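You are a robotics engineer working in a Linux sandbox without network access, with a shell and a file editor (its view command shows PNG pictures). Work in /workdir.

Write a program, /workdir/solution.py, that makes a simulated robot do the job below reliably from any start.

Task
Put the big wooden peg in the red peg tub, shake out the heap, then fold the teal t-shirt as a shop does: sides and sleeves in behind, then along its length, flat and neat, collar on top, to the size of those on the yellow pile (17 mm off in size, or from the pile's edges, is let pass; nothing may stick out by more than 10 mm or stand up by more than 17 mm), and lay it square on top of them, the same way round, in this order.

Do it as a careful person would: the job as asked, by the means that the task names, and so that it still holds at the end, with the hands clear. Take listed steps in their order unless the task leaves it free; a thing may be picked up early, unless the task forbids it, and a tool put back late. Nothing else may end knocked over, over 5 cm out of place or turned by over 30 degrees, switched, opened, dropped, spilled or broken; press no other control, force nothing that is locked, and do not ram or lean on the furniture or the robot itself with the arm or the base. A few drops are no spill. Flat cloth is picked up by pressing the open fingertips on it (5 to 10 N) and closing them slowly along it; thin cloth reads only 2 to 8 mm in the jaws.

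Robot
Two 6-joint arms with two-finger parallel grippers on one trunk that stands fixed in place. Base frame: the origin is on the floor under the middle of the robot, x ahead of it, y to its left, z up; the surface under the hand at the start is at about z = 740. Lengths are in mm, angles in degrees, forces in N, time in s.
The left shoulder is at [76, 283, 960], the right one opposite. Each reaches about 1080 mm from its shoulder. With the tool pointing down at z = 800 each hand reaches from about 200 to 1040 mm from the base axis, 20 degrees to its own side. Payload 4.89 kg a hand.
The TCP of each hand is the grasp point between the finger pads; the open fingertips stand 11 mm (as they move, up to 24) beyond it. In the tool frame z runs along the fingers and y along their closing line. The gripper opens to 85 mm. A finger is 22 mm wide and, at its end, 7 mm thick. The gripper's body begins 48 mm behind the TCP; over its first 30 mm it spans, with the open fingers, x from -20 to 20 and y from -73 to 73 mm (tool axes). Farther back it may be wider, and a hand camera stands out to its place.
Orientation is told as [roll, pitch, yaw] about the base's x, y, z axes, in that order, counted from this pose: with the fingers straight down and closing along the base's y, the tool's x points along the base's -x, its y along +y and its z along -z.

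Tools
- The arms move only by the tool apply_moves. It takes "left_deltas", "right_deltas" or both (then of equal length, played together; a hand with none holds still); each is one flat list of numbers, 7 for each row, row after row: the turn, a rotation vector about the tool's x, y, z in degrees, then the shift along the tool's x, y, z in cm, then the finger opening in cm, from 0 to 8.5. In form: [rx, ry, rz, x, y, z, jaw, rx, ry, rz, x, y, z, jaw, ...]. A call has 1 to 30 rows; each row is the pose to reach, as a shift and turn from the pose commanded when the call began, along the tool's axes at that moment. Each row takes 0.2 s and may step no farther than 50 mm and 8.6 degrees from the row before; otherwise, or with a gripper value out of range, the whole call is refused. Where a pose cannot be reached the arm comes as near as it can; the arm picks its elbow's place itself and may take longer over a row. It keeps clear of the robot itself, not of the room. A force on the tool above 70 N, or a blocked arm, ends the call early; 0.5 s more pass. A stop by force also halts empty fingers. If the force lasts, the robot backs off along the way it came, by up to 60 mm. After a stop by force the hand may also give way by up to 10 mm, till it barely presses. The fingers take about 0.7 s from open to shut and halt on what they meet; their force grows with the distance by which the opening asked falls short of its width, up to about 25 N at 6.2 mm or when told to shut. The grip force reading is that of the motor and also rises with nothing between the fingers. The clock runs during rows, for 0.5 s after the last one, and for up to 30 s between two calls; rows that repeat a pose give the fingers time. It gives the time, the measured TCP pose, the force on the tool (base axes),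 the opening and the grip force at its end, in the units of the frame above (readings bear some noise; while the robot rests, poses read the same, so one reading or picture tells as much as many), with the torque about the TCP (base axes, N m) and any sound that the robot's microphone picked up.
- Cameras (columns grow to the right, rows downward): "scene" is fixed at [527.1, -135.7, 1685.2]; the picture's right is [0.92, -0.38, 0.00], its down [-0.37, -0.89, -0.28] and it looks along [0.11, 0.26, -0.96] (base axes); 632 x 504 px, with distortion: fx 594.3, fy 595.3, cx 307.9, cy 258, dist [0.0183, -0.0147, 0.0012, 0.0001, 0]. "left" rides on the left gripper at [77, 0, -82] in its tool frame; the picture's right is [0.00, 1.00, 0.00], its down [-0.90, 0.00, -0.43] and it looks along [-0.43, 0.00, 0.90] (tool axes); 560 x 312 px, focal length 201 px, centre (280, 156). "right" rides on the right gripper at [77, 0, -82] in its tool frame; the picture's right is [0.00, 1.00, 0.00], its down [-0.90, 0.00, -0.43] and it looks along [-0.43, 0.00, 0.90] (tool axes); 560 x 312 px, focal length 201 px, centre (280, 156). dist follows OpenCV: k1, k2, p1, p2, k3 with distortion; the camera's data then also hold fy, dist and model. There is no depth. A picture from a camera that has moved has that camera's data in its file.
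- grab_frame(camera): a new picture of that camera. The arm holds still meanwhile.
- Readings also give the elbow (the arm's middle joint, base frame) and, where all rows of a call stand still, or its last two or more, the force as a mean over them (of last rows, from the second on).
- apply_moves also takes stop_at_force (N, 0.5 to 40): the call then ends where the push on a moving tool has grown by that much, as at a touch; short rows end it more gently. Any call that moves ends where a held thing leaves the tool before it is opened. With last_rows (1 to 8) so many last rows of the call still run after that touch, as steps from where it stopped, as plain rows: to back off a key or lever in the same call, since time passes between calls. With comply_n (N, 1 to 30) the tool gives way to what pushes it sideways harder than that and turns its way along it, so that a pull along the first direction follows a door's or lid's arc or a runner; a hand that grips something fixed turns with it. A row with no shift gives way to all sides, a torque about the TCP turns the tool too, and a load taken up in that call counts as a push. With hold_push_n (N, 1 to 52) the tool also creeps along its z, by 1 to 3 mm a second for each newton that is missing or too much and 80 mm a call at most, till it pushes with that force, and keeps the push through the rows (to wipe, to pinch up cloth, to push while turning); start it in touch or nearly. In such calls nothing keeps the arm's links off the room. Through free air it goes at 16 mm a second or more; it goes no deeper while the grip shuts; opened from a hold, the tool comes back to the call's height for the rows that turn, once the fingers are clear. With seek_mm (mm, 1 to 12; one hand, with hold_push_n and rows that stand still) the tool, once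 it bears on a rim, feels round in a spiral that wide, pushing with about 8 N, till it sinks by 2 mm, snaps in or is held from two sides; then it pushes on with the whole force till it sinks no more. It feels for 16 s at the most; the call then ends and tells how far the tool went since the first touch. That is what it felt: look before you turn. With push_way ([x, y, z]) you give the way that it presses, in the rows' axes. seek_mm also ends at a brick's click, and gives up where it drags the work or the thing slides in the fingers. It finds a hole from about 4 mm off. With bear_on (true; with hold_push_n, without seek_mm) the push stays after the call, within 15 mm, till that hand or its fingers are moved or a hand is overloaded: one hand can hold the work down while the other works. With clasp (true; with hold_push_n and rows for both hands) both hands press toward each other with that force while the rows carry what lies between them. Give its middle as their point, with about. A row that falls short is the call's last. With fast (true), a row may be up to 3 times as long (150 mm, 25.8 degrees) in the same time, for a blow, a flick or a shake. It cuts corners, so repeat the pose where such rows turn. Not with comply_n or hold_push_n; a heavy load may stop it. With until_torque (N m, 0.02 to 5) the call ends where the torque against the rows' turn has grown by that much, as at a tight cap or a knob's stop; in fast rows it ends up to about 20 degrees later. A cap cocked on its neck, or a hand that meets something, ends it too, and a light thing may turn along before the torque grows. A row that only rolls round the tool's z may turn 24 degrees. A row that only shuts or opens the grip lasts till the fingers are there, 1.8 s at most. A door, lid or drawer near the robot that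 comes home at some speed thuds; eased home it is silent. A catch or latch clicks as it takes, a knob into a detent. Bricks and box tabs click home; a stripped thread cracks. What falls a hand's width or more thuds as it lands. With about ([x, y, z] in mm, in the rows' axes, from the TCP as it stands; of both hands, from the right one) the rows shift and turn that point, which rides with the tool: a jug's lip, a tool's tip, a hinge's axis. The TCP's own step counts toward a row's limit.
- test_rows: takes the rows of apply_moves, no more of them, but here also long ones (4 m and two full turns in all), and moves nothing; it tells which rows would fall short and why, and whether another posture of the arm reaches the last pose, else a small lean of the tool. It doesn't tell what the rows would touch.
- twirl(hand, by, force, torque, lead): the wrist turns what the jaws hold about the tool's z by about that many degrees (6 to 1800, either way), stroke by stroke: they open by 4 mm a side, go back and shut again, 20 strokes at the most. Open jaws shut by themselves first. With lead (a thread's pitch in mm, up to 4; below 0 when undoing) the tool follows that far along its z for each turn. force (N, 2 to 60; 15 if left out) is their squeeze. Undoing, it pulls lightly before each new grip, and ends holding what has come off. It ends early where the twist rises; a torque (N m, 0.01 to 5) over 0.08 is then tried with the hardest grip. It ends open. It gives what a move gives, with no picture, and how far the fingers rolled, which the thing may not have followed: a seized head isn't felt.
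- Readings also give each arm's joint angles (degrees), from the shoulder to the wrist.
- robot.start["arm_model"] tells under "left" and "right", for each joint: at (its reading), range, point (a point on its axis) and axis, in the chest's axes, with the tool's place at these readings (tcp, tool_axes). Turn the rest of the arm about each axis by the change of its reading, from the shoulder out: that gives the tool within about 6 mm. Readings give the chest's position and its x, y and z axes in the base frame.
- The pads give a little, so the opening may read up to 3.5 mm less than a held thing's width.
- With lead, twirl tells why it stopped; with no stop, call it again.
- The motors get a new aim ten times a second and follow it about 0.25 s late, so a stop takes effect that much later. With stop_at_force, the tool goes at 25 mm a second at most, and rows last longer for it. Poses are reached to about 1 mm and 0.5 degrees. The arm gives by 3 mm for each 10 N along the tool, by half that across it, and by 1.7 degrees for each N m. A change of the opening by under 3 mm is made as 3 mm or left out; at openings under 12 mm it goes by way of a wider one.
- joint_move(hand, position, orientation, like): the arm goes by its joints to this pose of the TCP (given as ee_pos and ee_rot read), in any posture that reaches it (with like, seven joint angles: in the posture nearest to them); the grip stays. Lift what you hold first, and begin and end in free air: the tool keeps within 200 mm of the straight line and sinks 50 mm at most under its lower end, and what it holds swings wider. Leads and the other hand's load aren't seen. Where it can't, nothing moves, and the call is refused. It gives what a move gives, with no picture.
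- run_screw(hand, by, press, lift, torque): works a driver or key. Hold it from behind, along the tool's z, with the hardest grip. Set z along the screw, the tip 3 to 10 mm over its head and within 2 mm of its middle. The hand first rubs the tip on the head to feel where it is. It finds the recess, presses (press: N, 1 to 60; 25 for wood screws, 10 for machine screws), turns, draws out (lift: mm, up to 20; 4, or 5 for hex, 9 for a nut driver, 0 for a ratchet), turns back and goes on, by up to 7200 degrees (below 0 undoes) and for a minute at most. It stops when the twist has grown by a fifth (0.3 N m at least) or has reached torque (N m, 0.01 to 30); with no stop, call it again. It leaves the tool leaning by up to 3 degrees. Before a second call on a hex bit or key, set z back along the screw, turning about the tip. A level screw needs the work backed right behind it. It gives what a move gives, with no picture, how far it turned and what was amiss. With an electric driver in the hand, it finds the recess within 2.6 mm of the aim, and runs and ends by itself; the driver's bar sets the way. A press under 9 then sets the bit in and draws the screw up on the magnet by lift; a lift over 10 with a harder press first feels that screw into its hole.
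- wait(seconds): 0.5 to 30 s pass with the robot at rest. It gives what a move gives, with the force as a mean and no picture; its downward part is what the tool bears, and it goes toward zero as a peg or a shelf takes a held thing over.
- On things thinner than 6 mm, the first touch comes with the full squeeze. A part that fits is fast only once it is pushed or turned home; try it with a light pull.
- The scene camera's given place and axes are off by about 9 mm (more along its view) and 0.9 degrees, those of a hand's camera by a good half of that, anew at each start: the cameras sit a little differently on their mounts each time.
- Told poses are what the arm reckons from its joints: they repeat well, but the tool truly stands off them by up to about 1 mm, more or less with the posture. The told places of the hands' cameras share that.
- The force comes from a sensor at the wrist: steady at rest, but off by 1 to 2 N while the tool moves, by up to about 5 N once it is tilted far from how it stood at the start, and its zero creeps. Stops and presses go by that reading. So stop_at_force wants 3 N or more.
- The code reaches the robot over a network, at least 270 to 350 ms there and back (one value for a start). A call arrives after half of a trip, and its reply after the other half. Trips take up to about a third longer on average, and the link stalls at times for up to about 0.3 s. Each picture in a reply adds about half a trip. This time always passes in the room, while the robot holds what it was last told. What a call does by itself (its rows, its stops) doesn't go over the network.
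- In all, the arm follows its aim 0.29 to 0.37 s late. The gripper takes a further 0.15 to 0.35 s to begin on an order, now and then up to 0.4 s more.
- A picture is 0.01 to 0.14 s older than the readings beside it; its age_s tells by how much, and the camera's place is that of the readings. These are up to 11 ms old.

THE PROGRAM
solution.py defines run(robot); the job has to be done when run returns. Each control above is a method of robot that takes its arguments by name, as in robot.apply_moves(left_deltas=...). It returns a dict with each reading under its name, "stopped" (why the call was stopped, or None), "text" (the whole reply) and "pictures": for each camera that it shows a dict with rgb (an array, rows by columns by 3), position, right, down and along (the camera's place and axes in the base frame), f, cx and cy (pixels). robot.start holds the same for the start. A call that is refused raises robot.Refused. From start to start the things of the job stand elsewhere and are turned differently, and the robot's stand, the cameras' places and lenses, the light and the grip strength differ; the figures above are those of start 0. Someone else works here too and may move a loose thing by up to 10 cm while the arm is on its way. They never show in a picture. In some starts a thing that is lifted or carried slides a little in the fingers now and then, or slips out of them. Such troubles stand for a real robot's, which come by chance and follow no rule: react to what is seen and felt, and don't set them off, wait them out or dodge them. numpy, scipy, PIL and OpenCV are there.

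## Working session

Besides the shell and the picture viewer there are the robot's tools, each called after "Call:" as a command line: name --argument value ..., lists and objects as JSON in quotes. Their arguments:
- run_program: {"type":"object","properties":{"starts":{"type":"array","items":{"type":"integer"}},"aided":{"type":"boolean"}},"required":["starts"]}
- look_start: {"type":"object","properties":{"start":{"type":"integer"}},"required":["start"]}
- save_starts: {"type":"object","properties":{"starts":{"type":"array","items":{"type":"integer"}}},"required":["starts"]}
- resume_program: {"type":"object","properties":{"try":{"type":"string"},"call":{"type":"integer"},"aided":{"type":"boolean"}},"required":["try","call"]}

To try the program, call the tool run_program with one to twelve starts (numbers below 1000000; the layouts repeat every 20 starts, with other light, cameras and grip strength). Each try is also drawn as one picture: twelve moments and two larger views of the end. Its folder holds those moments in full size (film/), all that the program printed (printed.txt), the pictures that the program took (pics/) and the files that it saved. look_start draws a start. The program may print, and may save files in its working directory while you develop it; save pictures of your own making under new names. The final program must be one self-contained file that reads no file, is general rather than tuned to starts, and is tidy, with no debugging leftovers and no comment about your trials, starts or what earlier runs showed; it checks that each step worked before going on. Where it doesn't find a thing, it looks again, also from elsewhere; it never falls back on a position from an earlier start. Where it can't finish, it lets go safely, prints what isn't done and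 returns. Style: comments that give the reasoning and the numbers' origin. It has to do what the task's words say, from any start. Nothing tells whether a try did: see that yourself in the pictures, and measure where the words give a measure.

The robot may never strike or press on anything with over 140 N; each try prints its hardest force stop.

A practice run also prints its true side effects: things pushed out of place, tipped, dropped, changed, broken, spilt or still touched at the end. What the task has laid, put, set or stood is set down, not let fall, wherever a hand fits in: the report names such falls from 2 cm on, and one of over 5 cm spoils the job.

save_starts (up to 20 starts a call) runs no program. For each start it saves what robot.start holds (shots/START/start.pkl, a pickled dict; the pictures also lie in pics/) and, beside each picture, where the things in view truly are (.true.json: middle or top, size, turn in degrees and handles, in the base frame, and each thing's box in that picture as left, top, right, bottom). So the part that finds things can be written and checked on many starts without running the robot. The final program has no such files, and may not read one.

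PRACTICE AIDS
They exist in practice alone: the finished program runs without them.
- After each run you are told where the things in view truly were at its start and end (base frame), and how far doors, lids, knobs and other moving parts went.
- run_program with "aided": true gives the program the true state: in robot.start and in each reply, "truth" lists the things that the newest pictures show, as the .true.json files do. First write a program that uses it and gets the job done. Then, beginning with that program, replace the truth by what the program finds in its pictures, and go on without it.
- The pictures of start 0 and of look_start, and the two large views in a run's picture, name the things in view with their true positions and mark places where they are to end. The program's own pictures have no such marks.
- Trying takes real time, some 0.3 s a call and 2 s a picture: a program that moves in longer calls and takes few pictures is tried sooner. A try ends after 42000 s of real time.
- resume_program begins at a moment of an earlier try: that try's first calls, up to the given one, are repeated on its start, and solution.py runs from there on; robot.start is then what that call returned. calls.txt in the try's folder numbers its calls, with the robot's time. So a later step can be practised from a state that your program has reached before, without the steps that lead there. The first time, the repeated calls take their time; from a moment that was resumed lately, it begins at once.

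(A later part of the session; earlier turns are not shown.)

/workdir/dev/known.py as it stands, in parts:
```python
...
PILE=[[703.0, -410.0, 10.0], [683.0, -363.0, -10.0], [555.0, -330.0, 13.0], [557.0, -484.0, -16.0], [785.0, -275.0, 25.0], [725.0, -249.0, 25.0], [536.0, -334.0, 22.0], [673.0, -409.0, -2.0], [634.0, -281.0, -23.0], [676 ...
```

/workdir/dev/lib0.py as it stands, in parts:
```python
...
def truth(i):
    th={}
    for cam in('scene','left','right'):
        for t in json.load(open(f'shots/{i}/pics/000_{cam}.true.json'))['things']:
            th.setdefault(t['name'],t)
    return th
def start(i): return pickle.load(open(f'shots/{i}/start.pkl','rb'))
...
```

```bash
cd /workdir && cat dev/e6.py dev/devtools.py dev/known.py
```

```text
TZ=740.0
def pair(x,yc,w,z,j=0,yl=-90):
    return {h:within_reach(h,Pose(vec(x,yc+SIDE[h]*w,z),SIDE[h]*yl,jaw=j),vec(1,0)) for h in HANDS}
def grip_options(h,hold,n,j,near,z=TZ+2,turns=(0,)):
    out=[]
    for turn in turns:
        m=heading(bearing(n)+turn); yaw=wrist_yaw(h,bearing(m)-90,near)
        for l in range(-48,49,4):
            p=Pose(at(hold+m*j/2,z+11*math.sin(math.radians(abs(l)))),yaw,left_of(m)*l,j)
            if arm_links(h,p) and arm_links(h,p.shifted(0,0,40)): out.append((abs(l)+2*abs(turn),p,m))
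    return sorted(out,key=lambda o:o[0])
def grips(holds,near,turns=(0,)):
    opts={h:grip_options(h,*holds[h],near[h],turns=turns) for h in holds}
    if len(holds)==1:
        (h,o),=opts.items(); return {h:o[0][1:]}
    best=None
    for c,l,r in sorted(((l[0]**2+r[0]**2,l,r) for l in opts['left'] for r in opts['right']),key=lambda t:t[0])[:300]:
        k=arm_clearance({'left':l[1],'right':r[1]})
        if best is None or k>best[0]: best=(k,l,r)
        if k>45: break
    return {'left':best[1][1:],'right':best[2][1:]}
def pinch(a,G,hz=70,slide=True):
    P={h:g[0] for h,g in G.items()}
    a.move({h:within_reach(h,g.shifted(0,0,hz)) for h,g in P.items()},P)
    rows={}
    for h in G:
        p=a.pose[h]; s=-G[h][1]*slide
        js=[p.jaw,p.jaw]+list(np.arange(p.jaw-8,11,-8))
        rows[h]=[p.but(tip=p.tip+at(s*(p.jaw-j)/2,0),jaw=j) for j in js]
        rows[h].append(p.but(tip=p.tip+at(s*(p.jaw-4)/2,0),jaw=0)); rows[h].append(rows[h][-1])
    a.play(rows,hold_push_n=7); say(a,'pinched')
def top(a,xc,yc,tag,z=1130):
    up={h:within_reach(h,a.pose[h].but(tip=at(a.pose[h].tip,max(a.pose[h].tip[2],860)))) for h in HANDS}
    a.move(apart(up),{'left':within_reach('left',Pose(vec(xc-60,yc,z),0,vec(-10,0))),'right':Pose(vec(max(xc-100,450),yc-380,950),0,jaw=30)})
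    return snap(a,tag,('left',))
def side(a,p,tag):
    P=within_reach('left',Pose(vec(p[0],p[1]+40,830),-90,vec(0,-35)))
    a.move({'left':P.shifted(0,0,90)},{'left':P}); snap(a,tag,('left',))
def arc(a,targets,peak,lean,zend,dyaw=0,step=18):
    N=max(8,int(max(np.linalg.norm(T-a.pose[h].tip[:2]) for h,T in targets.items())*1.3/step)); legs=[]
    for k in range(1,N+1):
        t=k/N; s=(1-math.cos(math.pi*t))/2; leg={}
        for h,T in targets.items():
            p=a.pose[h]; d=np.linalg.norm(T-p.tip[:2])/2
            leg[h]=within_reach(h,p.but(tip=at(p.tip[:2]+(T-p.tip[:2])*s,p.tip[2]+(zend-p.tip[2])*s+peak*d*math.sin(math.pi*t)),lean=p.lean*(1-t)+lean[h]*t,yaw=p.yaw+dyaw*t))
        legs.append(leg)
    a.move(*legs); say(a,'folded')
def release(a,hands,way,wipe=25,jaw=26,dz=3):
    a.move({h:a.pose[h].but(jaw=jaw) for h in hands})
    a.move({h:a.pose[h].but(tip=a.pose[h].tip+at(way*wipe,dz)) for h in hands},{h:within_reach(h,a.pose[h].but(tip=a.pose[h].tip+at(way*(wipe+12),70))) for h in hands},step=22)
def frame(t):
    H=sorted([vec(*p[:2]) for p in t['own_corners'][:2]],key=lambda p:-p[1])
    mid=(H[0]+H[1])/2; u=unit(mid-vec(*t['neck'][:2]))
    return H,mid,u,left_of(u)
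def span(c,d,w,z,yaws,lean=None):
    return apart({h:Pose(at(c+left_of(d)*SIDE[h]*w,z),yaws[h],np.zeros(2) if lean is None else lean[h],0) for h in HANDS})
def apart(P):
    best=None
    for l,r in sorted(((l,r) for l in range(0,33,8) for r in range(0,33,8)),key=lambda t:t[0]**2+t[1]**2):
        Q={h:within_reach(h,P[h].but(lean=P[h].lean+vec(0,-SIDE[h]*e))) for h,e in zip(HANDS,(l,r))}
        k=arm_clearance(Q)
        if best is None or k>best[0]: best=(k,Q)
        if k>40: break
    return best[1]
def run(robot):
    a = Arms(robot); n=which(robot); yc=YC[n]; fr=FRONT[n]
    # sleeve hold, cross-fold release, transfer
    V={2:(0,0,'fold'),6:(1,1,'collar'),10:(2,0,'collar'),13:(0,1,'fold'),14:(1,0,'fold2'),1:(2,1,'fold'),19:(0,0,'collar'),18:(1,1,'fold2'),
       8:(2,0,'fold2'),9:(0,1,'collar'),16:(1,0,'fold'),11:(2,1,'collar'),5:(0,0,'fold'),4:(0,0,'collar'),0:(0,0,'collar'),3:(0,0,'fold')}[n]
    sv,rv,tv=V; log(V)
    c=vec(*thing(robot.start, 'teal t-shirt')['centre'][:2]); o0=n in (0,3,4,7,8,9,11,12,15,16,17)
    if o0: G={'left':Pose(at(c+[74,52],TZ+3),48,jaw=40),'right':Pose(at(c-[86,56],TZ+5),90,jaw=40)}
    else: G={'left':Pose(at(c+[86,56],TZ+5),-90,jaw=40),'right':Pose(at(c-[74,52],TZ+3),48,jaw=40)}
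    a.move({h:g.shifted(0,SIDE[h]*120,210) for h,g in G.items()})
    pinch(a,{h:(g,vec(0,0)) for h,g in G.items()},hz=140)
    w=222
    if o0:
        d=vec(0,-1); c0=vec(fr+240,yc-170); Y={h:0 for h in HANDS}; way=vec(0,1)
    else:
        d=vec(1,0); c0=vec(fr+30,yc); Y={h:-SIDE[h]*90 for h in HANDS}; way=d
    a.move({h:a.pose[h].shifted(0,0,130) for h in HANDS},span(c0,d,w,1125,Y)); say(a,'lifted')
    a.move(*[span(c0,d,w,z,Y) for z in (1235,1235,1115,1115,1235,1235,1115,1115)],step=140,turn=24,fast=True)
    a.move(span(c0-way*10,d,w,1050,Y),span(c0+way*300,d,w,760,Y)); say(a,'laid')
    a.move({h:a.pose[h].but(jaw=50) for h in HANDS})
    t=top(a,fr+220,yc,'1pass1')
    H=[vec(*p[:2]) for p in t['own_corners'][:2]]; mid=(H[0]+H[1])/2
    H.sort(key=lambda p:-p@left_of(way)); e=unit(H[0]-H[1]); u=left_of(e)
    if o0: a.move({'left':Pose(vec(fr+60,yc+150,930),0,jaw=30),'right':Pose(vec(fr+250,yc-250,930),0,jaw=30)})
    near={h:bearing(-u)+180-SIDE[h]*90 for h in HANDS}
    near={h:wrap(bearing(way)-SIDE[h]*90,360.1) for h in HANDS}
    G=grips({h:(P-e*SIDE[h]*15-u*18,u,30) for h,P in zip(HANDS,H)},near)
    pinch(a,G)
    w=np.linalg.norm(a.pose['left'].tip-a.pose['right'].tip)/2+9
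    Y={h:a.pose[h].yaw-wrap(bearing(-u)) for h in HANDS}; Y={h:round(y/90)*90 for h,y in Y.items()}; log(Y,w)
    X=vec(1,0); S=lambda x,z:span(vec(x,yc),X,w,z,Y)
    xe=fr+12+435-14; b=bearing(-u); m=mid-u*90
    legs=[span(m,-u,w,930,{h:Y[h]+b for h in HANDS})]
    if o0: legs+=[span(m+(vec(fr+60,yc)-m)*k,heading(b*(1-k)),w,1120+60*k,{h:Y[h]+b*(1-k) for h in HANDS}) for k in (0.01,.25,.5,.75)]
    a.move(*legs,S(fr+20,1215)); say(a,'hang')
    a.move(*[S(fr+20,z) for z in (1290,1290,1200,1200,1290,1290,1200,1200)],step=140,turn=24,fast=True)
    a.move(S(fr-50,1200),S(fr-50,880),S(fr+50,800),S(xe-60,775),S(xe,750)); say(a,'laid')
    a.move({h:a.pose[h].but(jaw=30) for h in HANDS})
    a.move({h:within_reach(h,a.pose[h].shifted(35,0,0)) for h in HANDS},step=18)
    t=top(a,fr+230,yc,'3flat')
    H,mid,u,v=frame(t); T=vec(*t['neck'][:2])-u*9; W=184
    S=dict(zip((1,-1),sorted([vec(*p[:2]) for p in t['own_corners'][2:]],key=lambda p:-p[1])))
    def park(h):
        if abs(a.pose[h].tip[1]-yc)<350: a.move({h:Pose(vec(fr+100,yc+SIDE[h]*380,950),0,jaw=30)})
    for h in ('right','left'):
        s=SIDE[h]; nv=v*s; park(OTHER[h]); tip=S[s]
        if (tip-T)@nv<205: tip=T+u*108+nv*228; log('sleeve folded')
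        nn=unit(0.75*nv+0.66*u) if sv==1 else nv
        hold=[tip-nv*20+u*6,tip+u*27-nv*24-nn*15,tip+u*24-nv*42][sv]
        pinch(a,grips({h:(hold,nn,(32,30,40)[sv])},{h:0}))
        dd=(hold-T)@nv-W/2
        arc(a,{h:hold-nv*(2*dd-8)},0.7,{h:nv*30},TZ+(16 if h=='right' else 20),dyaw=(s*83 if sv==1 else 0))
        release(a,[h],-nv)
    t=top(a,fr+230,yc,'4half')
    H=frame(t)[0]; T=vec(*t['neck'][:2])-u*9
    for h,P in zip(HANDS,H):
        s=SIDE[h]; nv=v*s
        if (P-T)@nv<105: log('flipped'); continue
        park(OTHER[h]); hold=P-nv*20-u*16
        pinch(a,grips({h:(hold,nv,34)},{h:0}))
        arc(a,{h:hold+nv*(66-(hold-T)@nv)},0.8,{h:nv*30},TZ+14)
        release(a,[h],-nv,wipe=20)
    t=top(a,fr+230,yc,'5sides')
    H=frame(t)[0]; sh=(((H[0]+H[1])/2)-T)@u
    a.move({h:Pose(vec(fr+280,yc+SIDE[h]*150,880),-SIDE[h]*90,jaw=30) for h in HANDS})
    G=grips({h:(T+u*(sh-24)+v*SIDE[h]*68,u,36) for h in HANDS},{h:-SIDE[h]*90 for h in HANDS},turns=(0,10,-10,20,-20,30,-30))
    pinch(a,G)
    end=(52 if tv=='collar' else 57)+435-sh
    arc(a,{h:T+u*end+v*SIDE[h]*72 for h in HANDS},0.7,{h:u*(25,0)[rv]-v*SIDE[h]*10 for h in HANDS},TZ+(30,36)[rv],step=30)
    release(a,HANDS,-u,wipe=(30,15)[rv],jaw=30)
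    t=top(a,fr+130,yc,'6packet',1020)
    pile=[PILE[n]]; pc=vec(*pile[0][:2]); pu=heading(pile[0][2]); pv=left_of(pu); PZ=791
    T=vec(*t['neck'][:2])-u*9
    cs=[vec(*p[:2])-T for p in t['corners']]; Lp=np.mean(sorted(p@u for p in cs)[2:]); vs=sorted(p@v for p in cs); v0=np.mean(vs); Wp=np.mean(vs[2:])-np.mean(vs[:2]); log('packet',Lp,Wp,v0)
    near={h:-SIDE[h]*90 for h in HANDS}; dy=bearing(pu)-bearing(u)
    a.move({h:Pose(vec(fr+130,yc+SIDE[h]*150,880),-SIDE[h]*90,jaw=40) for h in HANDS})
    if tv=='collar': G=grips({h:(T+u*56+v*(v0+SIDE[h]*(Wp/2-22)),-u,50) for h in HANDS},near); grip=56
    else:
        g=(24,36)[tv=='fold2']
        G=grips({h:(T+u*(Lp-g)+v*(v0+SIDE[h]*(Wp/2-20)),u,g+16) for h in HANDS},near)
    pinch(a,G); snap(a,'7grip',('right',))
    w=np.linalg.norm(a.pose['left'].tip-a.pose['right'].tip)/2+3; m=(a.pose['left'].tip+a.pose['right'].tip)[:2]/2
    Y={h:a.pose[h].yaw for h in HANDS}; L={h:a.pose[h].lean for h in HANDS}
    Y2={h:Y[h]+dy for h in HANDS}; L2=lambda l:{h:-pv*SIDE[h]*np.linalg.norm(L[h])+pu*l for h in HANDS}
    P=lambda s,z,l=0:span(pc+pu*s,pu,w,PZ+z,Y2,L2(l))
    if tv=='collar':
        Lh=Lp-grip
        a.move(span(m+u*40,u,w,TZ+90,Y,L),span(m+u*120,u,w,TZ+Lh+10,Y,L),span(m+u*130,u,w,PZ+Lh+45,Y,L),P(-125,Lh+45),step=28); say(a,'over'); snap(a,'8hang',('scene',))
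        a.move(P(-125,Lh-5),P(-40,Lh-70,-10),P(114-grip-20,35,-25),P(114-grip+2,20,-30),step=20); say(a,'on pile')
        release(a,HANDS,pu,wipe=40,jaw=36,dz=6)
    else:
        Lh=Lp-g
        a.move(span(m-u*40,u,w,TZ+90,Y,L),span(m-u*140,u,w,TZ+Lh+10,Y,L),span(m-u*150,u,w,PZ+Lh+40,Y,L),P(112,Lh+40),step=28); say(a,'over'); snap(a,'8hang',('scene',))
        a.move(P(112,Lh+5),P(20,Lh-85,10),P(-114+g+22,40,30),P(-114+g,18,35),step=20); say(a,'on pile')
        release(a,HANDS,-pu,wipe=25,jaw=36,dz=6)
    a.move({'left':Pose(at(pc+[-30,330],950),-90,vec(0,-20))},{'right':within_reach('right',Pose(at(pc-[40,0],1040),0,vec(-10,0))),'left':Pose(at(pc+[0,230],815),-90,vec(0,-45))})
    t=snap(a,'9end',('right','left')); z1=t['top_z']
    rows=[Pose(at(pc-pu*92+pv*k,PZ+z),wrist_yaw('right',bearing(pu)-90,90),jaw=0) for k in (60,0,-60) for z in (60,9,9,60)]
    a.move({'left':Pose(at(pc+[0,330],900),-90,vec(0,-45))},*[{'right':r} for r in rows])
    a.move({'right':within_reach('right',Pose(at(pc-[40,0],1040),0,vec(-10,0))),'left':Pose(at(pc+[0,230],815),-90,vec(0,-45))})
    t=snap(a,'9pat',('right','left'))
    print(n,V,z1,t['top_z'])

import time
T0=time.time()
def log(*a):
    with open('log.txt','a') as f: print(*a,file=f)
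def thing(r, name):
    t = r.get("truth")
    for x in t or []:
        if x["name"] == name: return x
def tee(r):
    t=thing(r,'teal t-shirt')
    return None if t is None else {k:t[k] for k in ('own_corners','neck','top_z','lies_open','corners')}
def say(a,tag):
    r=a.reply
    log(tag,'t',r['t'],'w%.0f'%(time.time()-T0),*[f"| {h[0]} {np.round(a.pose[h].tip).tolist()} y{a.pose[h].yaw:.0f} l{np.round(a.pose[h].lean).tolist()} F{r[h+'_wrist_force']} gap {r[h+'_finger_gap']} g{r[h+'_grip_force']}" for h in HANDS],'clr %.0f'%arm_clearance(a.pose))
def snap(a,tag,cams):
    for c in cams:
        r=a.robot.grab_frame(camera=c); p=r['pictures'][c]
        cv2.imwrite(f'{tag}_{c}.png',p['rgb'][:,:,::-1])
        import json; json.dump({k:(v.tolist() if hasattr(v,'tolist') else v) for k,v in p.items() if k!='rgb'},open(f'{tag}_{c}.json','w'))
        if thing(r,'teal t-shirt'): a.tee=thing(r,'teal t-shirt')
    log(tag,tee(r)); return a.tee
STARTS=[[664,274],[701,423],[551,404],[453,322],[667,390],[712,475],[519,401],[721,334],[538,402],[671,413],[606,442],[500,391],[571,312],[576,265],[624,407],[682,318],[646,469],[650,463],[692,484],[762,360]]
YC=[-30,60,90,-25,105,110,90,0,115,110,140,90,15,-50,115,20,140,145,170,60]
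FRONT=[520,470,370,320,520,520,320,470,370,420,420,320,370,370,420,470,420,420,470,520]
def which(robot):
    t=thing(robot.start,'red peg tub')['centre']
    return min(range(20),key=lambda i:np.hypot(STARTS[i][0]-t[0],STARTS[i][1]-t[1]))
KNOWN= [[665.9, 354.5, 1057.8], [539.7, 486.6, 1079.7], [485.6, 375.6, 1107.8], [686.8, 386.3, 1014.3], [562.5, 477.6, 1047.4], [512.8, 515.6, 1105.5], [514.0, 487.7, 1029.7], [532.5, 349.8, 1091.4], [517.4, 392.9, 1101.5], [585.6, 515.8, 1076.2], [444.5, 448.3, 1062.3], [617.9, 515.1, 1016.5], [647.3, 317.8, 1110.4], [590.4, 226.3, 1006.7], [486.4, 427.6, 1110.7], [489.9, 272.8, 1074.4], [460.0, 394.5, 1025.6], [602.6, 474.6, 1070.2], [505.0, 379.0, 1031.2], [653.8, 335.3, 1039.0]]

PILE=[[703.0, -410.0, 10.0], [683.0, -363.0, -10.0], [555.0, -330.0, 13.0], [557.0, -484.0, -16.0], [785.0, -275.0, 25.0], [725.0, -249.0, 25.0], [536.0, -334.0, 22.0], [673.0, -409.0, -2.0], [634.0, -281.0, -23.0], [676.0, -263.0, -2.0], [638.0, -216.0, 2.0], [581.0, -279.0, 3.0], [575.0, -373.0, 12.0], [610.0, -442.0, -19.0], [630.0, -255.0, -8.0], [722.0, -347.0, 15.0], [637.0, -271.0, 19.0], [673.0, -226.0, 8.0], [690.0, -202.0, -10.0], [755.0, -327.0, 32.0]]
```

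```bash
cd /workdir && cat dev/lib0.py dev/fake.py dev/dry6.py dev/sheet.py dev/asheet.py; grep -n "def aided_peg" -A40 dev/e5.py
```

```text
import pickle, numpy as np, cv2, json
def proj(pic,P):
    P=np.asarray(P,float); d=P-pic['position']
    x=d@pic['right']; y=d@pic['down']; z=d@pic['along']
    x=x/z;y=y/z
    if 'dist' in pic:
        k1,k2,p1,p2,k3=pic['dist']; r2=x*x+y*y; g=1+k1*r2+k2*r2*r2+k3*r2**3
        x,y=x*g+2*p1*x*y+p2*(r2+2*x*x), y*g+p1*(r2+2*y*y)+2*p2*x*y
    return np.stack([pic['cx']+pic['f']*x, pic['cy']+pic.get('fy',pic['f'])*y],-1), z
def ortho(pic,x0,x1,y0,y1,z,res=1.0):
    xs=np.arange(x1,x0,-res); ys=np.arange(y1,y0,-res)
    X,Y=np.meshgrid(xs,ys,indexing='ij')
    uv,zz=proj(pic,np.stack([X,Y,np.full_like(X,z)],-1))
    uv[zz<=0]=-10
    return cv2.remap(pic['rgb'],uv[...,0].astype(np.float32),uv[...,1].astype(np.float32),cv2.INTER_CUBIC)
def truth(i):
    th={}
    for cam in('scene','left','right'):
        for t in json.load(open(f'shots/{i}/pics/000_{cam}.true.json'))['things']:
            th.setdefault(t['name'],t)
    return th
def start(i): return pickle.load(open(f'shots/{i}/start.pkl','rb'))
import glob, os
def load(path):
    p=json.load(open(path[:-4]+'.json'))
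    p={k:(np.array(v) if isinstance(v,list) else v) for k,v in p.items()}
    p['rgb']=cv2.imread(path)[:,:,::-1].copy(); return p
def sheet(paths,out,cols=3,w=632):
    ims=[]
    for p in paths:
        im=cv2.imread(p) if isinstance(p,str) else p
        im=cv2.resize(im,(w,int(im.shape[0]*w/im.shape[1])),interpolation=cv2.INTER_AREA if im.shape[1]>w else cv2.INTER_CUBIC)
        if isinstance(p,str): cv2.putText(im,p.split('/')[1][-9:]+' '+os.path.basename(p)[:-4],(4,16),0,0.5,(0,255,255),1)
        ims.append(im)
    rows=[]
    for i in range(0,len(ims),cols):
        r=ims[i:i+cols]; H=max(x.shape[0] for x in r)
        r=[np.pad(x,((0,H-x.shape[0]),(0,0),(0,0))) for x in r]+[np.zeros((H,w,3),np.uint8)]*(cols-len(r))
        rows.append(np.hstack(r))
    cv2.imwrite(out,np.vstack(rows))
def pics(run,cam=None):
    return [p for p in sorted(glob.glob(f'{run}/pics/*.png')) if cam is None or p.endswith(cam+'.png')]
def teal(rgb):
    f=rgb.astype(np.float32); return (f[...,1]-f[...,0])/(f[...,1]+f[...,0]+12)>0.08
def auto(path,half=280,res=1.0,z=743):
    p=load(path); o=ortho(p,200,1300,-500,700,z,4)
    n,l,st,ce=cv2.connectedComponentsWithStats(teal(o).astype(np.uint8))
    if n<2: return np.zeros((int(2*half/res),)*2+(3,),np.uint8)
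    k=1+np.argmax(st[1:,4]); cy=700-4*(st[k,0]+st[k,2]/2); cx=1300-4*(st[k,1]+st[k,3]/2)
    im=ortho(p,cx-half,cx+half,cy-half,cy+half,z,res)[:,:,::-1].copy()
    cv2.putText(im,path.split('/')[1].replace('start','')+' '+os.path.basename(path)[:-4]+' (%d,%d)'%(cx,cy),(4,14),0,0.45,(0,255,255),1)
    return im
# dry run against an ideal robot: catches crashes, row limits, reach and arm clearance
import sys,pickle,json,os,copy; sys.path.insert(0,'/workdir/dev')
import numpy as np
from scipy.spatial.transform import Rotation as Rot
from lib0 import start,truth
class Fake:
    class Refused(Exception): pass
    def __init__(s,i,ns,tees):
        s.start=start(i); s.ns=ns; s.r=dict(s.start); s.tees=tees; s.t=0; s.minclr=999; s.bad=0
        s.start['truth']=list(truth(i).values())
    def apply_moves(s,**k):
        f=3 if k.get('fast') else 1; D=np.diag([-1.,1,-1]); seq={}
        for h in('left','right'):
            p=np.array(s.r[h+'_ee_pos']);R=Rot.from_euler('xyz',s.r[h+'_ee_rot'],degrees=True).as_matrix()@D
            rows=np.array(k.get(h+'_deltas',[0]*6+[s.r[h+'_finger_gap']/10])).reshape(-1,7); assert len(rows)<=30
            prev=np.zeros(7); seq[h]=[]
            for r in rows:
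                assert np.linalg.norm(r[3:6]-prev[3:6])<=5*f and np.degrees((Rot.from_rotvec(prev[:3],degrees=True).inv()*Rot.from_rotvec(r[:3],degrees=True)).magnitude())<=8.6*f and 0<=r[6]<=8.55,(h,r,prev)
                prev=r; seq[h].append((p+R@r[3:6]*10,R@Rot.from_rotvec(r[:3],degrees=True).as_matrix(),r[6]*10))
        n=max(map(len,seq.values())); s.t+=0.2*n+0.9
        for i in range(n):
            P={}
            for h in seq:
                p,R,j=seq[h][min(i,len(seq[h])-1)]
                s.r[h+'_ee_pos']=list(p); s.r[h+'_ee_rot']=list(Rot.from_matrix(R@D).as_euler('xyz',degrees=True)); s.r[h+'_finger_gap']=max(j,3.5)
                A=s.ns['Arms'].__new__(s.ns['Arms']); A.reply=s.r; P[h]=A.measured(h,s.ns['Pose'](np.zeros(3),jaw=j))
            st=s.ns['STRETCH']; s.ns['STRETCH']=816; c=s.ns['arm_clearance'](P); s.ns['STRETCH']=st
            if c<25 and c<s.minclr+20 and s.bad<6: s.bad+=1; print('  t%.0f clr %.0f'%(s.t,c),[(np.round(p.tip).tolist(),round(p.yaw),np.round(p.lean).tolist()) for p in P.values()])
            s.minclr=min(s.minclr,c)
        s.r['t']=s.t; s.r['stopped']=None
        return dict(s.r)
    def wait(s,seconds): return dict(s.r)
    def grab_frame(s,camera):
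        return dict(s.r,pictures={camera:s.start['pictures'][camera]},truth=[s.tees(s)])
import sys; sys.path.insert(0,'/workdir/dev')
from fake import *
src=open('solution.py').read()
for i in map(int,sys.argv[1:]):
    ns={'__name__':'__main__'}; exec(src,ns); ns['log']=lambda *a:None
    fr,yc=ns['FRONT'][i],ns['YC'][i]; o0=i in (0,3,4,7,8,9,11,12,15,16,17)
    def snap(a,tag,cams):
        if tag[0]=='1':
            if o0: return dict(own_corners=[[fr+70,yc-100,0],[fr+365,yc-100,0],[0,0,0],[0,0,0]],neck=[fr+250,yc,0])
            return dict(own_corners=[[fr+90,yc+150,0],[fr+90,yc-150,0],[0,0,0],[0,0,0]],neck=[fr+250,yc,0])
        w=145 if tag[0]<'5' else 40
        return dict(own_corners=[[fr+445,yc+w,0],[fr+445,yc-w,0],[fr+120,yc+230,0],[fr+120,yc-230,0]],neck=[fr+22,yc,0],corners=[[fr+x,yc+y,0] for x in (15,238) for y in (-93,93)],top_z=0)
    ns['snap']=snap
    f=Fake(i,ns,None)
    try: ns['run'](f)
    except ns['Failed'] as e: print(i,'FAILED',e)
    print('  time',round(f.t),'minclr',round(f.minclr))
import sys; sys.path.insert(0,'dev')
from lib0 import *
sheet(sys.argv[4:],sys.argv[1],int(sys.argv[2]),int(sys.argv[3]))
import sys; sys.path.insert(0,'dev')
from lib0 import *
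# usage: asheet out cols half res z files...
out,cols,half,res,z=sys.argv[1],int(sys.argv[2]),float(sys.argv[3]),float(sys.argv[4]),float(sys.argv[5])
ims=[auto(p,half,res,z) for p in sys.argv[6:] if os.path.exists(p)]
sheet(ims,out,cols,ims[0].shape[1])
4:def aided_peg(a):
5-    st=a.robot.start
6-    peg = thing(st, 'big wooden peg'); tub = thing(st, 'red peg tub')
7-    p = vec(*peg['centre']); yaw = wrap(peg['yaw'],180)
8-    P=Pose(at(p,742),yaw,jaw=50)
9-    a.move({'left':P.shifted(0,0,110),'right':Pose(vec(500,-350,1076))},{'left':P})
10-    a.move({'left':P.but(jaw=0)})
11-    t = vec(*tub['centre']); T=Pose(at(t,748),wrap(tub['yaw']+90,180),jaw=0)
12-    a.move({'left':P.shifted(0,0,100).but(jaw=0)},{'left':T.shifted(0,0,100)},{'left':T})
13-    a.move({'left':T.but(jaw=36)})
14-    a.move({'left':T.shifted(0,0,170).but(jaw=36)})
15-def grip_pose(h,hold,n,j,near,z=TZ+3,lean=(0,0)):
16-    yaw=wrist_yaw(h,bearing(n)-90,near)
17-    return within_reach(h,Pose(at(hold+n*j/2,z),yaw,vec(*lean),j),left_of(n))
18-def pinch(a,grips,slide=None,hz=70):
19-    G={h:g.shifted(0,0,11*math.sin(math.radians(np.linalg.norm(g.lean)))) for h,g in grips.items()}
20-    a.move({h:within_reach(h,g.shifted(0,0,hz)) for h,g in G.items()},G)
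21-    rows={}
22-    for h in G:
23-        p=a.pose[h]; s=np.zeros(2) if not slide else slide[h]
24-        js=[p.jaw,p.jaw]+list(np.arange(p.jaw-6,11,-6))
25-        rows[h]=[p.but(tip=p.tip+at(s*(p.jaw-j)/2,0),jaw=j) for j in js]
26-        rows[h].append(p.but(tip=p.tip+at(s*(p.jaw-4)/2,0),jaw=0)); rows[h].append(rows[h][-1])
27-    a.play(rows,hold_push_n=7); say(a,'pinched')
28-def top(a,xc,yc,tag,cams=('left',)):
29-    up={h:a.pose[h].but(tip=at(a.pose[h].tip,max(a.pose[h].tip[2],880))) for h in HANDS}
30-    up={h:within_reach(h,p) for h,p in up.items()}
31-    a.move(up,{'left':within_reach('left',Pose(vec(xc-60,yc,1130),0,vec(-10,0))),'right':Pose(vec(xc-100,yc-330,1050),0,jaw=85)})
32-    return snap(a,tag,cams)
33-def side(a,p,tag):
34-    P=Pose(vec(p[0],p[1]+40,830),-90,vec(0,-35))
35-    try: P=within_reach('left',P)
36-    except Failed: return
37-    a.move({'left':P.shifted(0,0,90)},{'left':P}); snap(a,tag,('left',))
38-def fold(a,holds,line,n,roll,j,peak,lean,zend,near,step=18,apart=0):
39-    lv={h:(left_of(n)*apart*(-1 if left_of(n)[1]*SIDE[h]>0 else 1)) for h in holds}
40-    G={h:grip_pose(h,H,n,j,near[h],lean=lv[h]) for h,H in holds.items()}
41-    if len(G)==2: log('clr',arm_clearance(G))
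42-    pinch(a,G,{h:-n for h in holds})
43-    rows={h:[] for h in holds}
44-    N=max(8,int(max((H-line)@n for H in holds.values())*2.6/step))
```

View /workdir/start0/pics/000_scene.png

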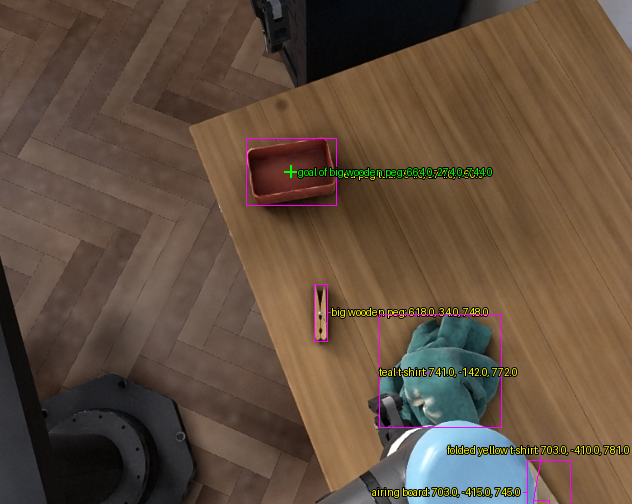

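```bash
cd /workdir && python3 -c "
import sys; sys.path.insert(0,'dev')
from lib0 import *
for i in (0,1):
    for k,t in truth(i).items(): print(i,k,{a:b for a,b in t.items() if a not in('name',)})
s=start(0); print(s.keys()); print({k:(v if k!='rgb' else v.shape) for k,v in s['pictures']['left'].items()}); print(s['text'][:1500])
"; ls runs/008_start16; ls v
```

```text
0 big wooden peg {'centre': [618.0, 34.0, 748.0], 'size': [90.0, 18.0, 16.0], 'yaw': -111.0, 'tilt': 0, 'foot_top_z': [740.0, 756.0], 'box': [314, 284, 327, 341]}
0 tub {'top': [664.0, 274.0, 744.0], 'size': [84.0, 134.0], 'yaw': -102.0}
0 teal t-shirt {'centre': [741.0, -142.0, 772.0], 'corners': [[858.0, -95.0, 748.0], [785.0, -44.0, 742.0], [641.0, -213.0, 743.0], [689.0, -243.0, 743.0]], 'top_z': 851.0, 'own_corners': [[745.0, -221.0, 741.0], [736.0, -149.0, 741.0], [839.0, -93.0, 741.0], [664.0, -197.0, 741.0]], 'lies_open': 0.2, 'neck': [763.0, -58.0, 745.0], 'box': [379, 314, 501, 427]}
0 red peg tub {'centre': [664.0, 274.0, 760.0], 'size': [90.0, 140.0, 40.0], 'yaw': -102.0, 'tilt': 0, 'foot_top_z': [740.0, 780.0], 'box': [246, 138, 336, 205]}
0 folded yellow t-shirt {'centre': [703.0, -410.0, 781.0], 'size': [189.0, 229.0, 21.0], 'yaw': -80.0, 'tilt': 0, 'foot_top_z': [771.0, 791.0], 'box': [533, 500, 549, 520]}
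0 airing board {'centre': [703.0, -415.0, 745.0], 'size': [230.0, 270.0, 10.0], 'yaw': -81.0, 'tilt': 0, 'foot_top_z': [740.0, 750.0], 'box': [527, 460, 570, 520]}
1 big wooden peg {'centre': [571.0, 235.0, 748.0], 'size': [90.0, 18.0, 16.0], 'yaw': 60.0, 'tilt': 0, 'foot_top_z': [740.0, 756.0], 'box': [308, 292, 338, 337]}
1 tub {'top': [701.0, 423.0, 744.0], 'size': [84.0, 134.0], 'yaw': -68.0}
1 teal t-shirt {'centre': [709.0, 2.0, 772.0], 'corners': [[809.0, 72.0, 743.0], [761.0, 103.0, 743.0], [592.0, -46.0, 748.0], [665.0, -97.0, 742.0]], 'top_z': 851.0, 'own_corners': [[705.0, 81.0, 741.0], [713.0, 9.0, 741.0], [611.0, -48.0, 741.0], [786.0, 57.0, 741.0]], 'lies_open': 0.2, 'neck': [687.0, -82.0, 745.0], 'box': [198, 142, 310, 246]}
1 folded yellow t-shirt {'centre': [683.0, -363.0, 781.0], 'size': [189.0, 229.0, 21.0], 'yaw': -100.0, 'tilt': 0, 'foot_top_z': [771.0, 791.0], 'box': [202, -3, 320, 55]}
1 red peg tub {'centre': [701.0, 423.0, 760.0], 'size': [90.0, 140.0, 40.0], 'yaw': -68.0, 'tilt': 0, 'foot_top_z': [740.0, 780.0], 'box': [208, 383, 296, 460]}
1 airing board {'centre': [681.0, -368.0, 745.0], 'size': [230.0, 270.0, 10.0], 'yaw': -102.0, 'tilt': 0, 'foot_top_z': [740.0, 750.0], 'box': [187, -3, 325, 80]}
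dict_keys(['stopped', 'text', 't', 'left_ee_pos', 'left_ee_rot', 'left_wrist_force', 'left_wrist_torque', 'left_finger_gap', 'left_grip_force', 'left_joint angles', 'left_elbow', 'right_ee_pos', 'right_ee_rot', 'right_wrist_force', 'right_wrist_torque', 'right_finger_gap', 'right_grip_force', 'right_joint angles', 'right_elbow', 'chest position', 'chest axes', 'pictures', 'arm_model'])
{'position': array([ 589.5,  354. , 1137.8]), 'right': array([ 0.0012,  1.    , -0.0016]), 'down': array([ 9.029e-01, -4.000e-04,  4.297e-01]), 'along': array([ 0.4297, -0.002 , -0.9029]), 'f': 200.6, 'cx': 280.0, 'cy': 156.0, 'age_s': 0.043, 'rgb': (312, 560, 3)}
t: 0.0
left_ee_pos: [665.9, 354.5, 1057.8]
left_ee_rot: [0.0, 0.0, 0.0]
left_wrist_force: [0.0, 0.0, 0.0]
left_wrist_torque: [0.0, 0.0, 0.0]
left_finger_gap: 85.3
left_grip_force: 0.0
left_joint angles: [-6.6, 14.8, 0.0, 85.6, 100.4, 90.0, -6.6]
left_elbow: [169.0, 424.9, 1370.9]
right_ee_pos: [611.3, -198.5, 1017.5]
right_ee_rot: [0.0, 0.0, 0.0]
right_wrist_force: [0.0, 0.0, 0.0]
right_wrist_torque: [0.0, 0.0, 0.0]
right_finger_gap: 85.3
right_grip_force: 0.0
right_joint angles: [8.9, 14.1, 0.0, 92.6, 106.7, 90.0, 8.9]
right_elbow: [161.2, -397.0, 1371.9]
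chest position: [0.1, 0.2, 959.9]
chest axes: [[1.0, -0.0002, 0.0], [0.0002, 1.0, 0.0], [0.0, 0.0, 1.0]]
1pass1_left.json
1pass1_left.png
3flat_left.json
3flat_left.png
4half_left.json
4half_left.png
5sides_left.json
5sides_left.png
6packet_left.json
6packet_left.png
7grip_right.json
7grip_right.png
8hang_scene.json
8hang_scene.png
9end_left.json
9end_left.png
9end_right.json
9end_right.png
9pat_left.json
9pat_left.png
9pat_right.json
9pat_right.png
calls.txt
film.png
log.txt
printed.txt
solution.py
a.png
b.png
c.png
d.png
m_left.png
m_right.png
m_scene.png
```

View /workdir/v/m_right.png

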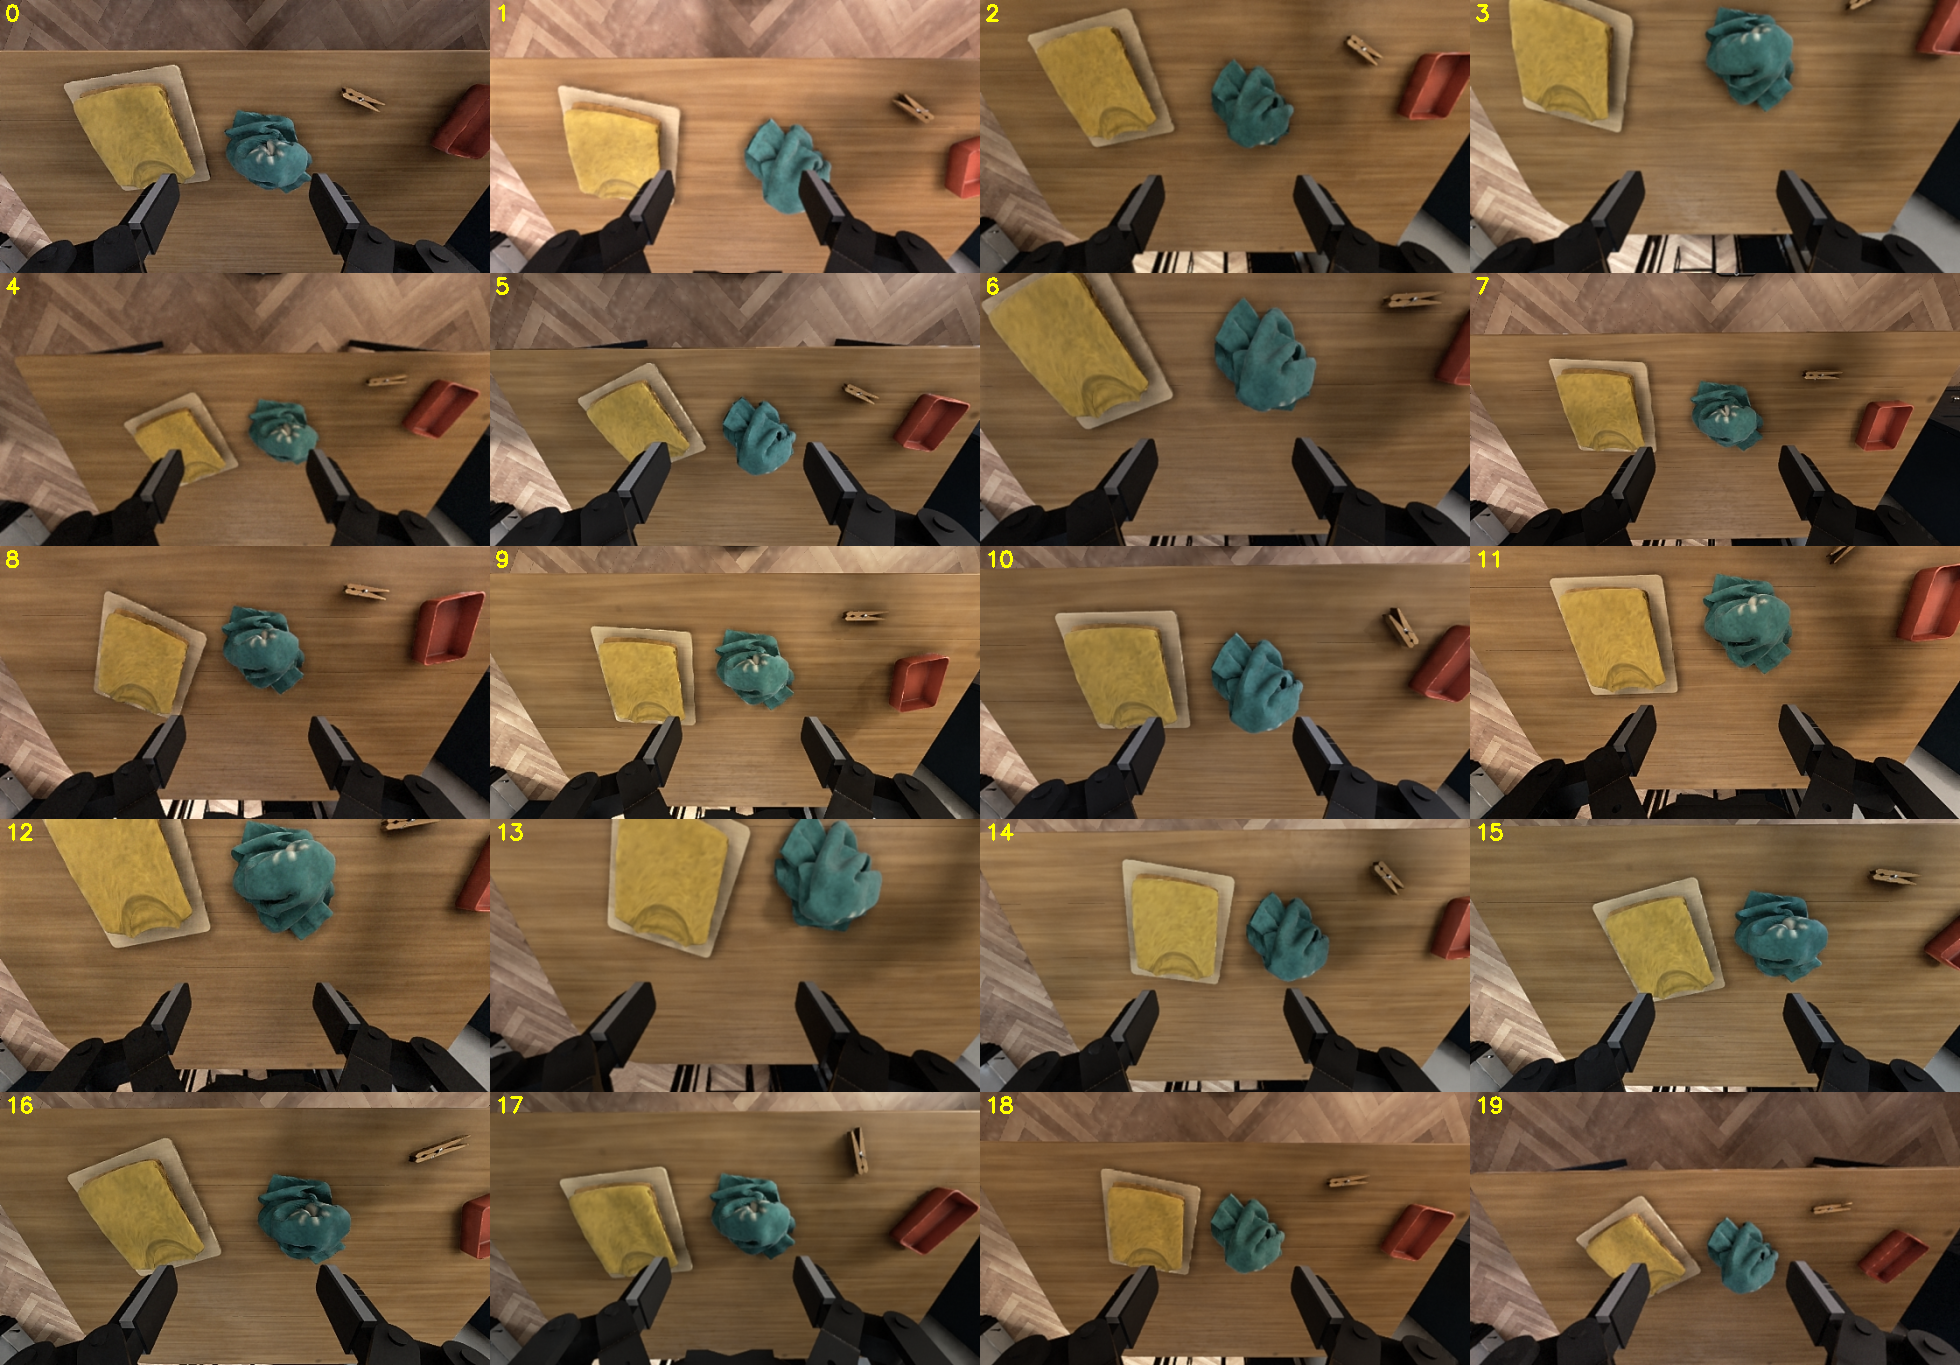

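```bash
cd /workdir && python3 -c "
import sys; sys.path.insert(0,'dev')
from lib0 import *
from known import *
for i in range(20):
    t=truth(i); s=start(i)
    g=lambda n:(t[n]['centre'][:2],t[n].get('yaw')) if n in t else None
    print(i,'peg',g('big wooden peg'),'tub',g('red peg tub'),'tee',g('teal t-shirt')[0],'pile',PILE[i],'L',np.round(s['left_ee_pos']),'R',np.round(s['right_ee_pos']), s['pictures']['left']['f'], s['pictures']['right']['f'],s['pictures']['left']['rgb'].shape, 'dist' in s['pictures']['left'])
"
```

```text
0 peg ([618.0, 34.0], -111.0) tub ([664.0, 274.0], -102.0) tee [741.0, -142.0] pile [703.0, -410.0, 10.0] L [ 666.  354. 1058.] R [ 611. -198. 1018.] 200.6 200.6 (312, 560, 3) False
1 peg ([571.0, 235.0], 60.0) tub ([701.0, 423.0], -68.0) tee [709.0, 2.0] pile [683.0, -363.0, -10.0] L [ 540.  487. 1080.] R [ 548. -116. 1003.] 200.6 200.6 (312, 560, 3) False
2 peg ([476.0, 229.0], -119.0) tub ([551.0, 404.0], -89.0) tee [609.0, 2.0] pile [555.0, -330.0, 13.0] L [ 486.  376. 1108.] R [ 557.  -61. 1086.] 200.6 200.6 (312, 560, 3) False
3 peg ([420.0, 135.0], -65.0) tub ([453.0, 322.0], -95.0) tee [541.0, -92.0] pile [557.0, -484.0, -16.0] L [ 687.  386. 1014.] R [ 601. -178. 1098.] 200.6 200.6 (312, 560, 3) False
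4 peg ([591.0, 243.0], -85.0) tub ([667.0, 390.0], -107.0) tee [741.0, 8.0] pile [785.0, -275.0, 25.0] L [ 562.  478. 1047.] R [ 552. -100. 1083.] 200.6 200.6 (312, 560, 3) False
5 peg ([634.0, 290.0], -114.0) tub ([712.0, 475.0], -101.0) tee [759.0, 52.0] pile [725.0, -249.0, 25.0] L [ 513.  516. 1106.] R [ 560.   -9. 1078.] 200.6 200.6 (312, 560, 3) False
6 peg ([445.0, 244.0], -87.0) tub ([519.0, 401.0], -91.0) tee [559.0, 2.0] pile [536.0, -334.0, 22.0] L [ 514.  488. 1030.] R [ 555.  -79. 1021.] 200.6 200.6 (312, 560, 3) False
7 peg ([577.0, 138.0], -91.0) tub ([721.0, 334.0], -87.0) tee [691.0, -92.0] pile [673.0, -409.0, -2.0] L [ 532.  350. 1091.] R [ 546. -129. 1095.] 200.6 200.6 (312, 560, 3) False
8 peg ([463.0, 213.0], -98.0) tub ([538.0, 402.0], -77.0) tee [591.0, 8.0] pile [634.0, -281.0, -23.0] L [ 517.  393. 1102.] R [ 559.  -35. 1080.] 200.6 200.6 (312, 560, 3) False
9 peg ([511.0, 241.0], -89.0) tub ([671.0, 413.0], -77.0) tee [641.0, 8.0] pile [676.0, -263.0, -2.0] L [ 586.  516. 1076.] R [ 559.  -38. 1075.] 200.6 200.6 (312, 560, 3) False
10 peg ([537.0, 317.0], 47.0) tub ([606.0, 442.0], -103.0) tee [659.0, 52.0] pile [638.0, -216.0, 2.0] L [ 444.  448. 1062.] R [ 561.  -13. 1016.] 200.6 200.6 (312, 560, 3) False
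11 peg ([390.0, 191.0], 130.0) tub ([500.0, 391.0], -84.0) tee [541.0, 8.0] pile [581.0, -279.0, 3.0] L [ 618.  515. 1016.] R [ 556.  -67. 1071.] 200.6 200.6 (312, 560, 3) False
12 peg ([492.0, 115.0], -82.0) tub ([571.0, 312.0], -91.0) tee [591.0, -92.0] pile [575.0, -373.0, 12.0] L [ 647.  318. 1110.] R [ 647. -164. 1030.] 200.6 200.6 (312, 560, 3) False
13 peg ([465.0, 67.0], -97.0) tub ([576.0, 265.0], -59.0) tee [609.0, -148.0] pile [610.0, -442.0, -19.0] L [ 590.  226. 1007.] R [ 652. -330. 1047.] 200.6 200.6 (312, 560, 3) False
14 peg ([518.0, 192.0], -127.0) tub ([624.0, 407.0], -82.0) tee [659.0, 2.0] pile [630.0, -255.0, -8.0] L [ 486.  428. 1111.] R [ 582. -153. 1065.] 200.6 200.6 (312, 560, 3) False
15 peg ([567.0, 110.0], -97.0) tub ([682.0, 318.0], -119.0) tee [691.0, -92.0] pile [722.0, -347.0, 15.0] L [ 490.  273. 1074.] R [ 634. -231. 1044.] 200.6 200.6 (312, 560, 3) False
16 peg ([497.0, 289.0], -69.0) tub ([646.0, 469.0], -64.0) tee [641.0, 58.0] pile [637.0, -271.0, 19.0] L [ 460.  394. 1026.] R [ 556.  -69. 1036.] 200.6 200.6 (312, 560, 3) False
17 peg ([502.0, 260.0], 26.0) tub ([650.0, 463.0], -118.0) tee [641.0, 58.0] pile [673.0, -226.0, 8.0] L [ 603.  475. 1070.] R [ 561.   11. 1043.] 200.6 200.6 (312, 560, 3) False
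18 peg ([560.0, 277.0], -84.0) tub ([692.0, 484.0], -101.0) tee [709.0, 52.0] pile [690.0, -202.0, -10.0] L [ 505.  379. 1031.] R [ 560.  -11. 1093.] 200.6 200.6 (312, 560, 3) False
19 peg ([619.0, 162.0], -83.0) tub ([762.0, 360.0], -118.0) tee [759.0, -48.0] pile [755.0, -327.0, 32.0] L [ 654.  335. 1039.] R [ 547. -124. 1087.] 200.6 200.6 (312, 560, 3) False
```

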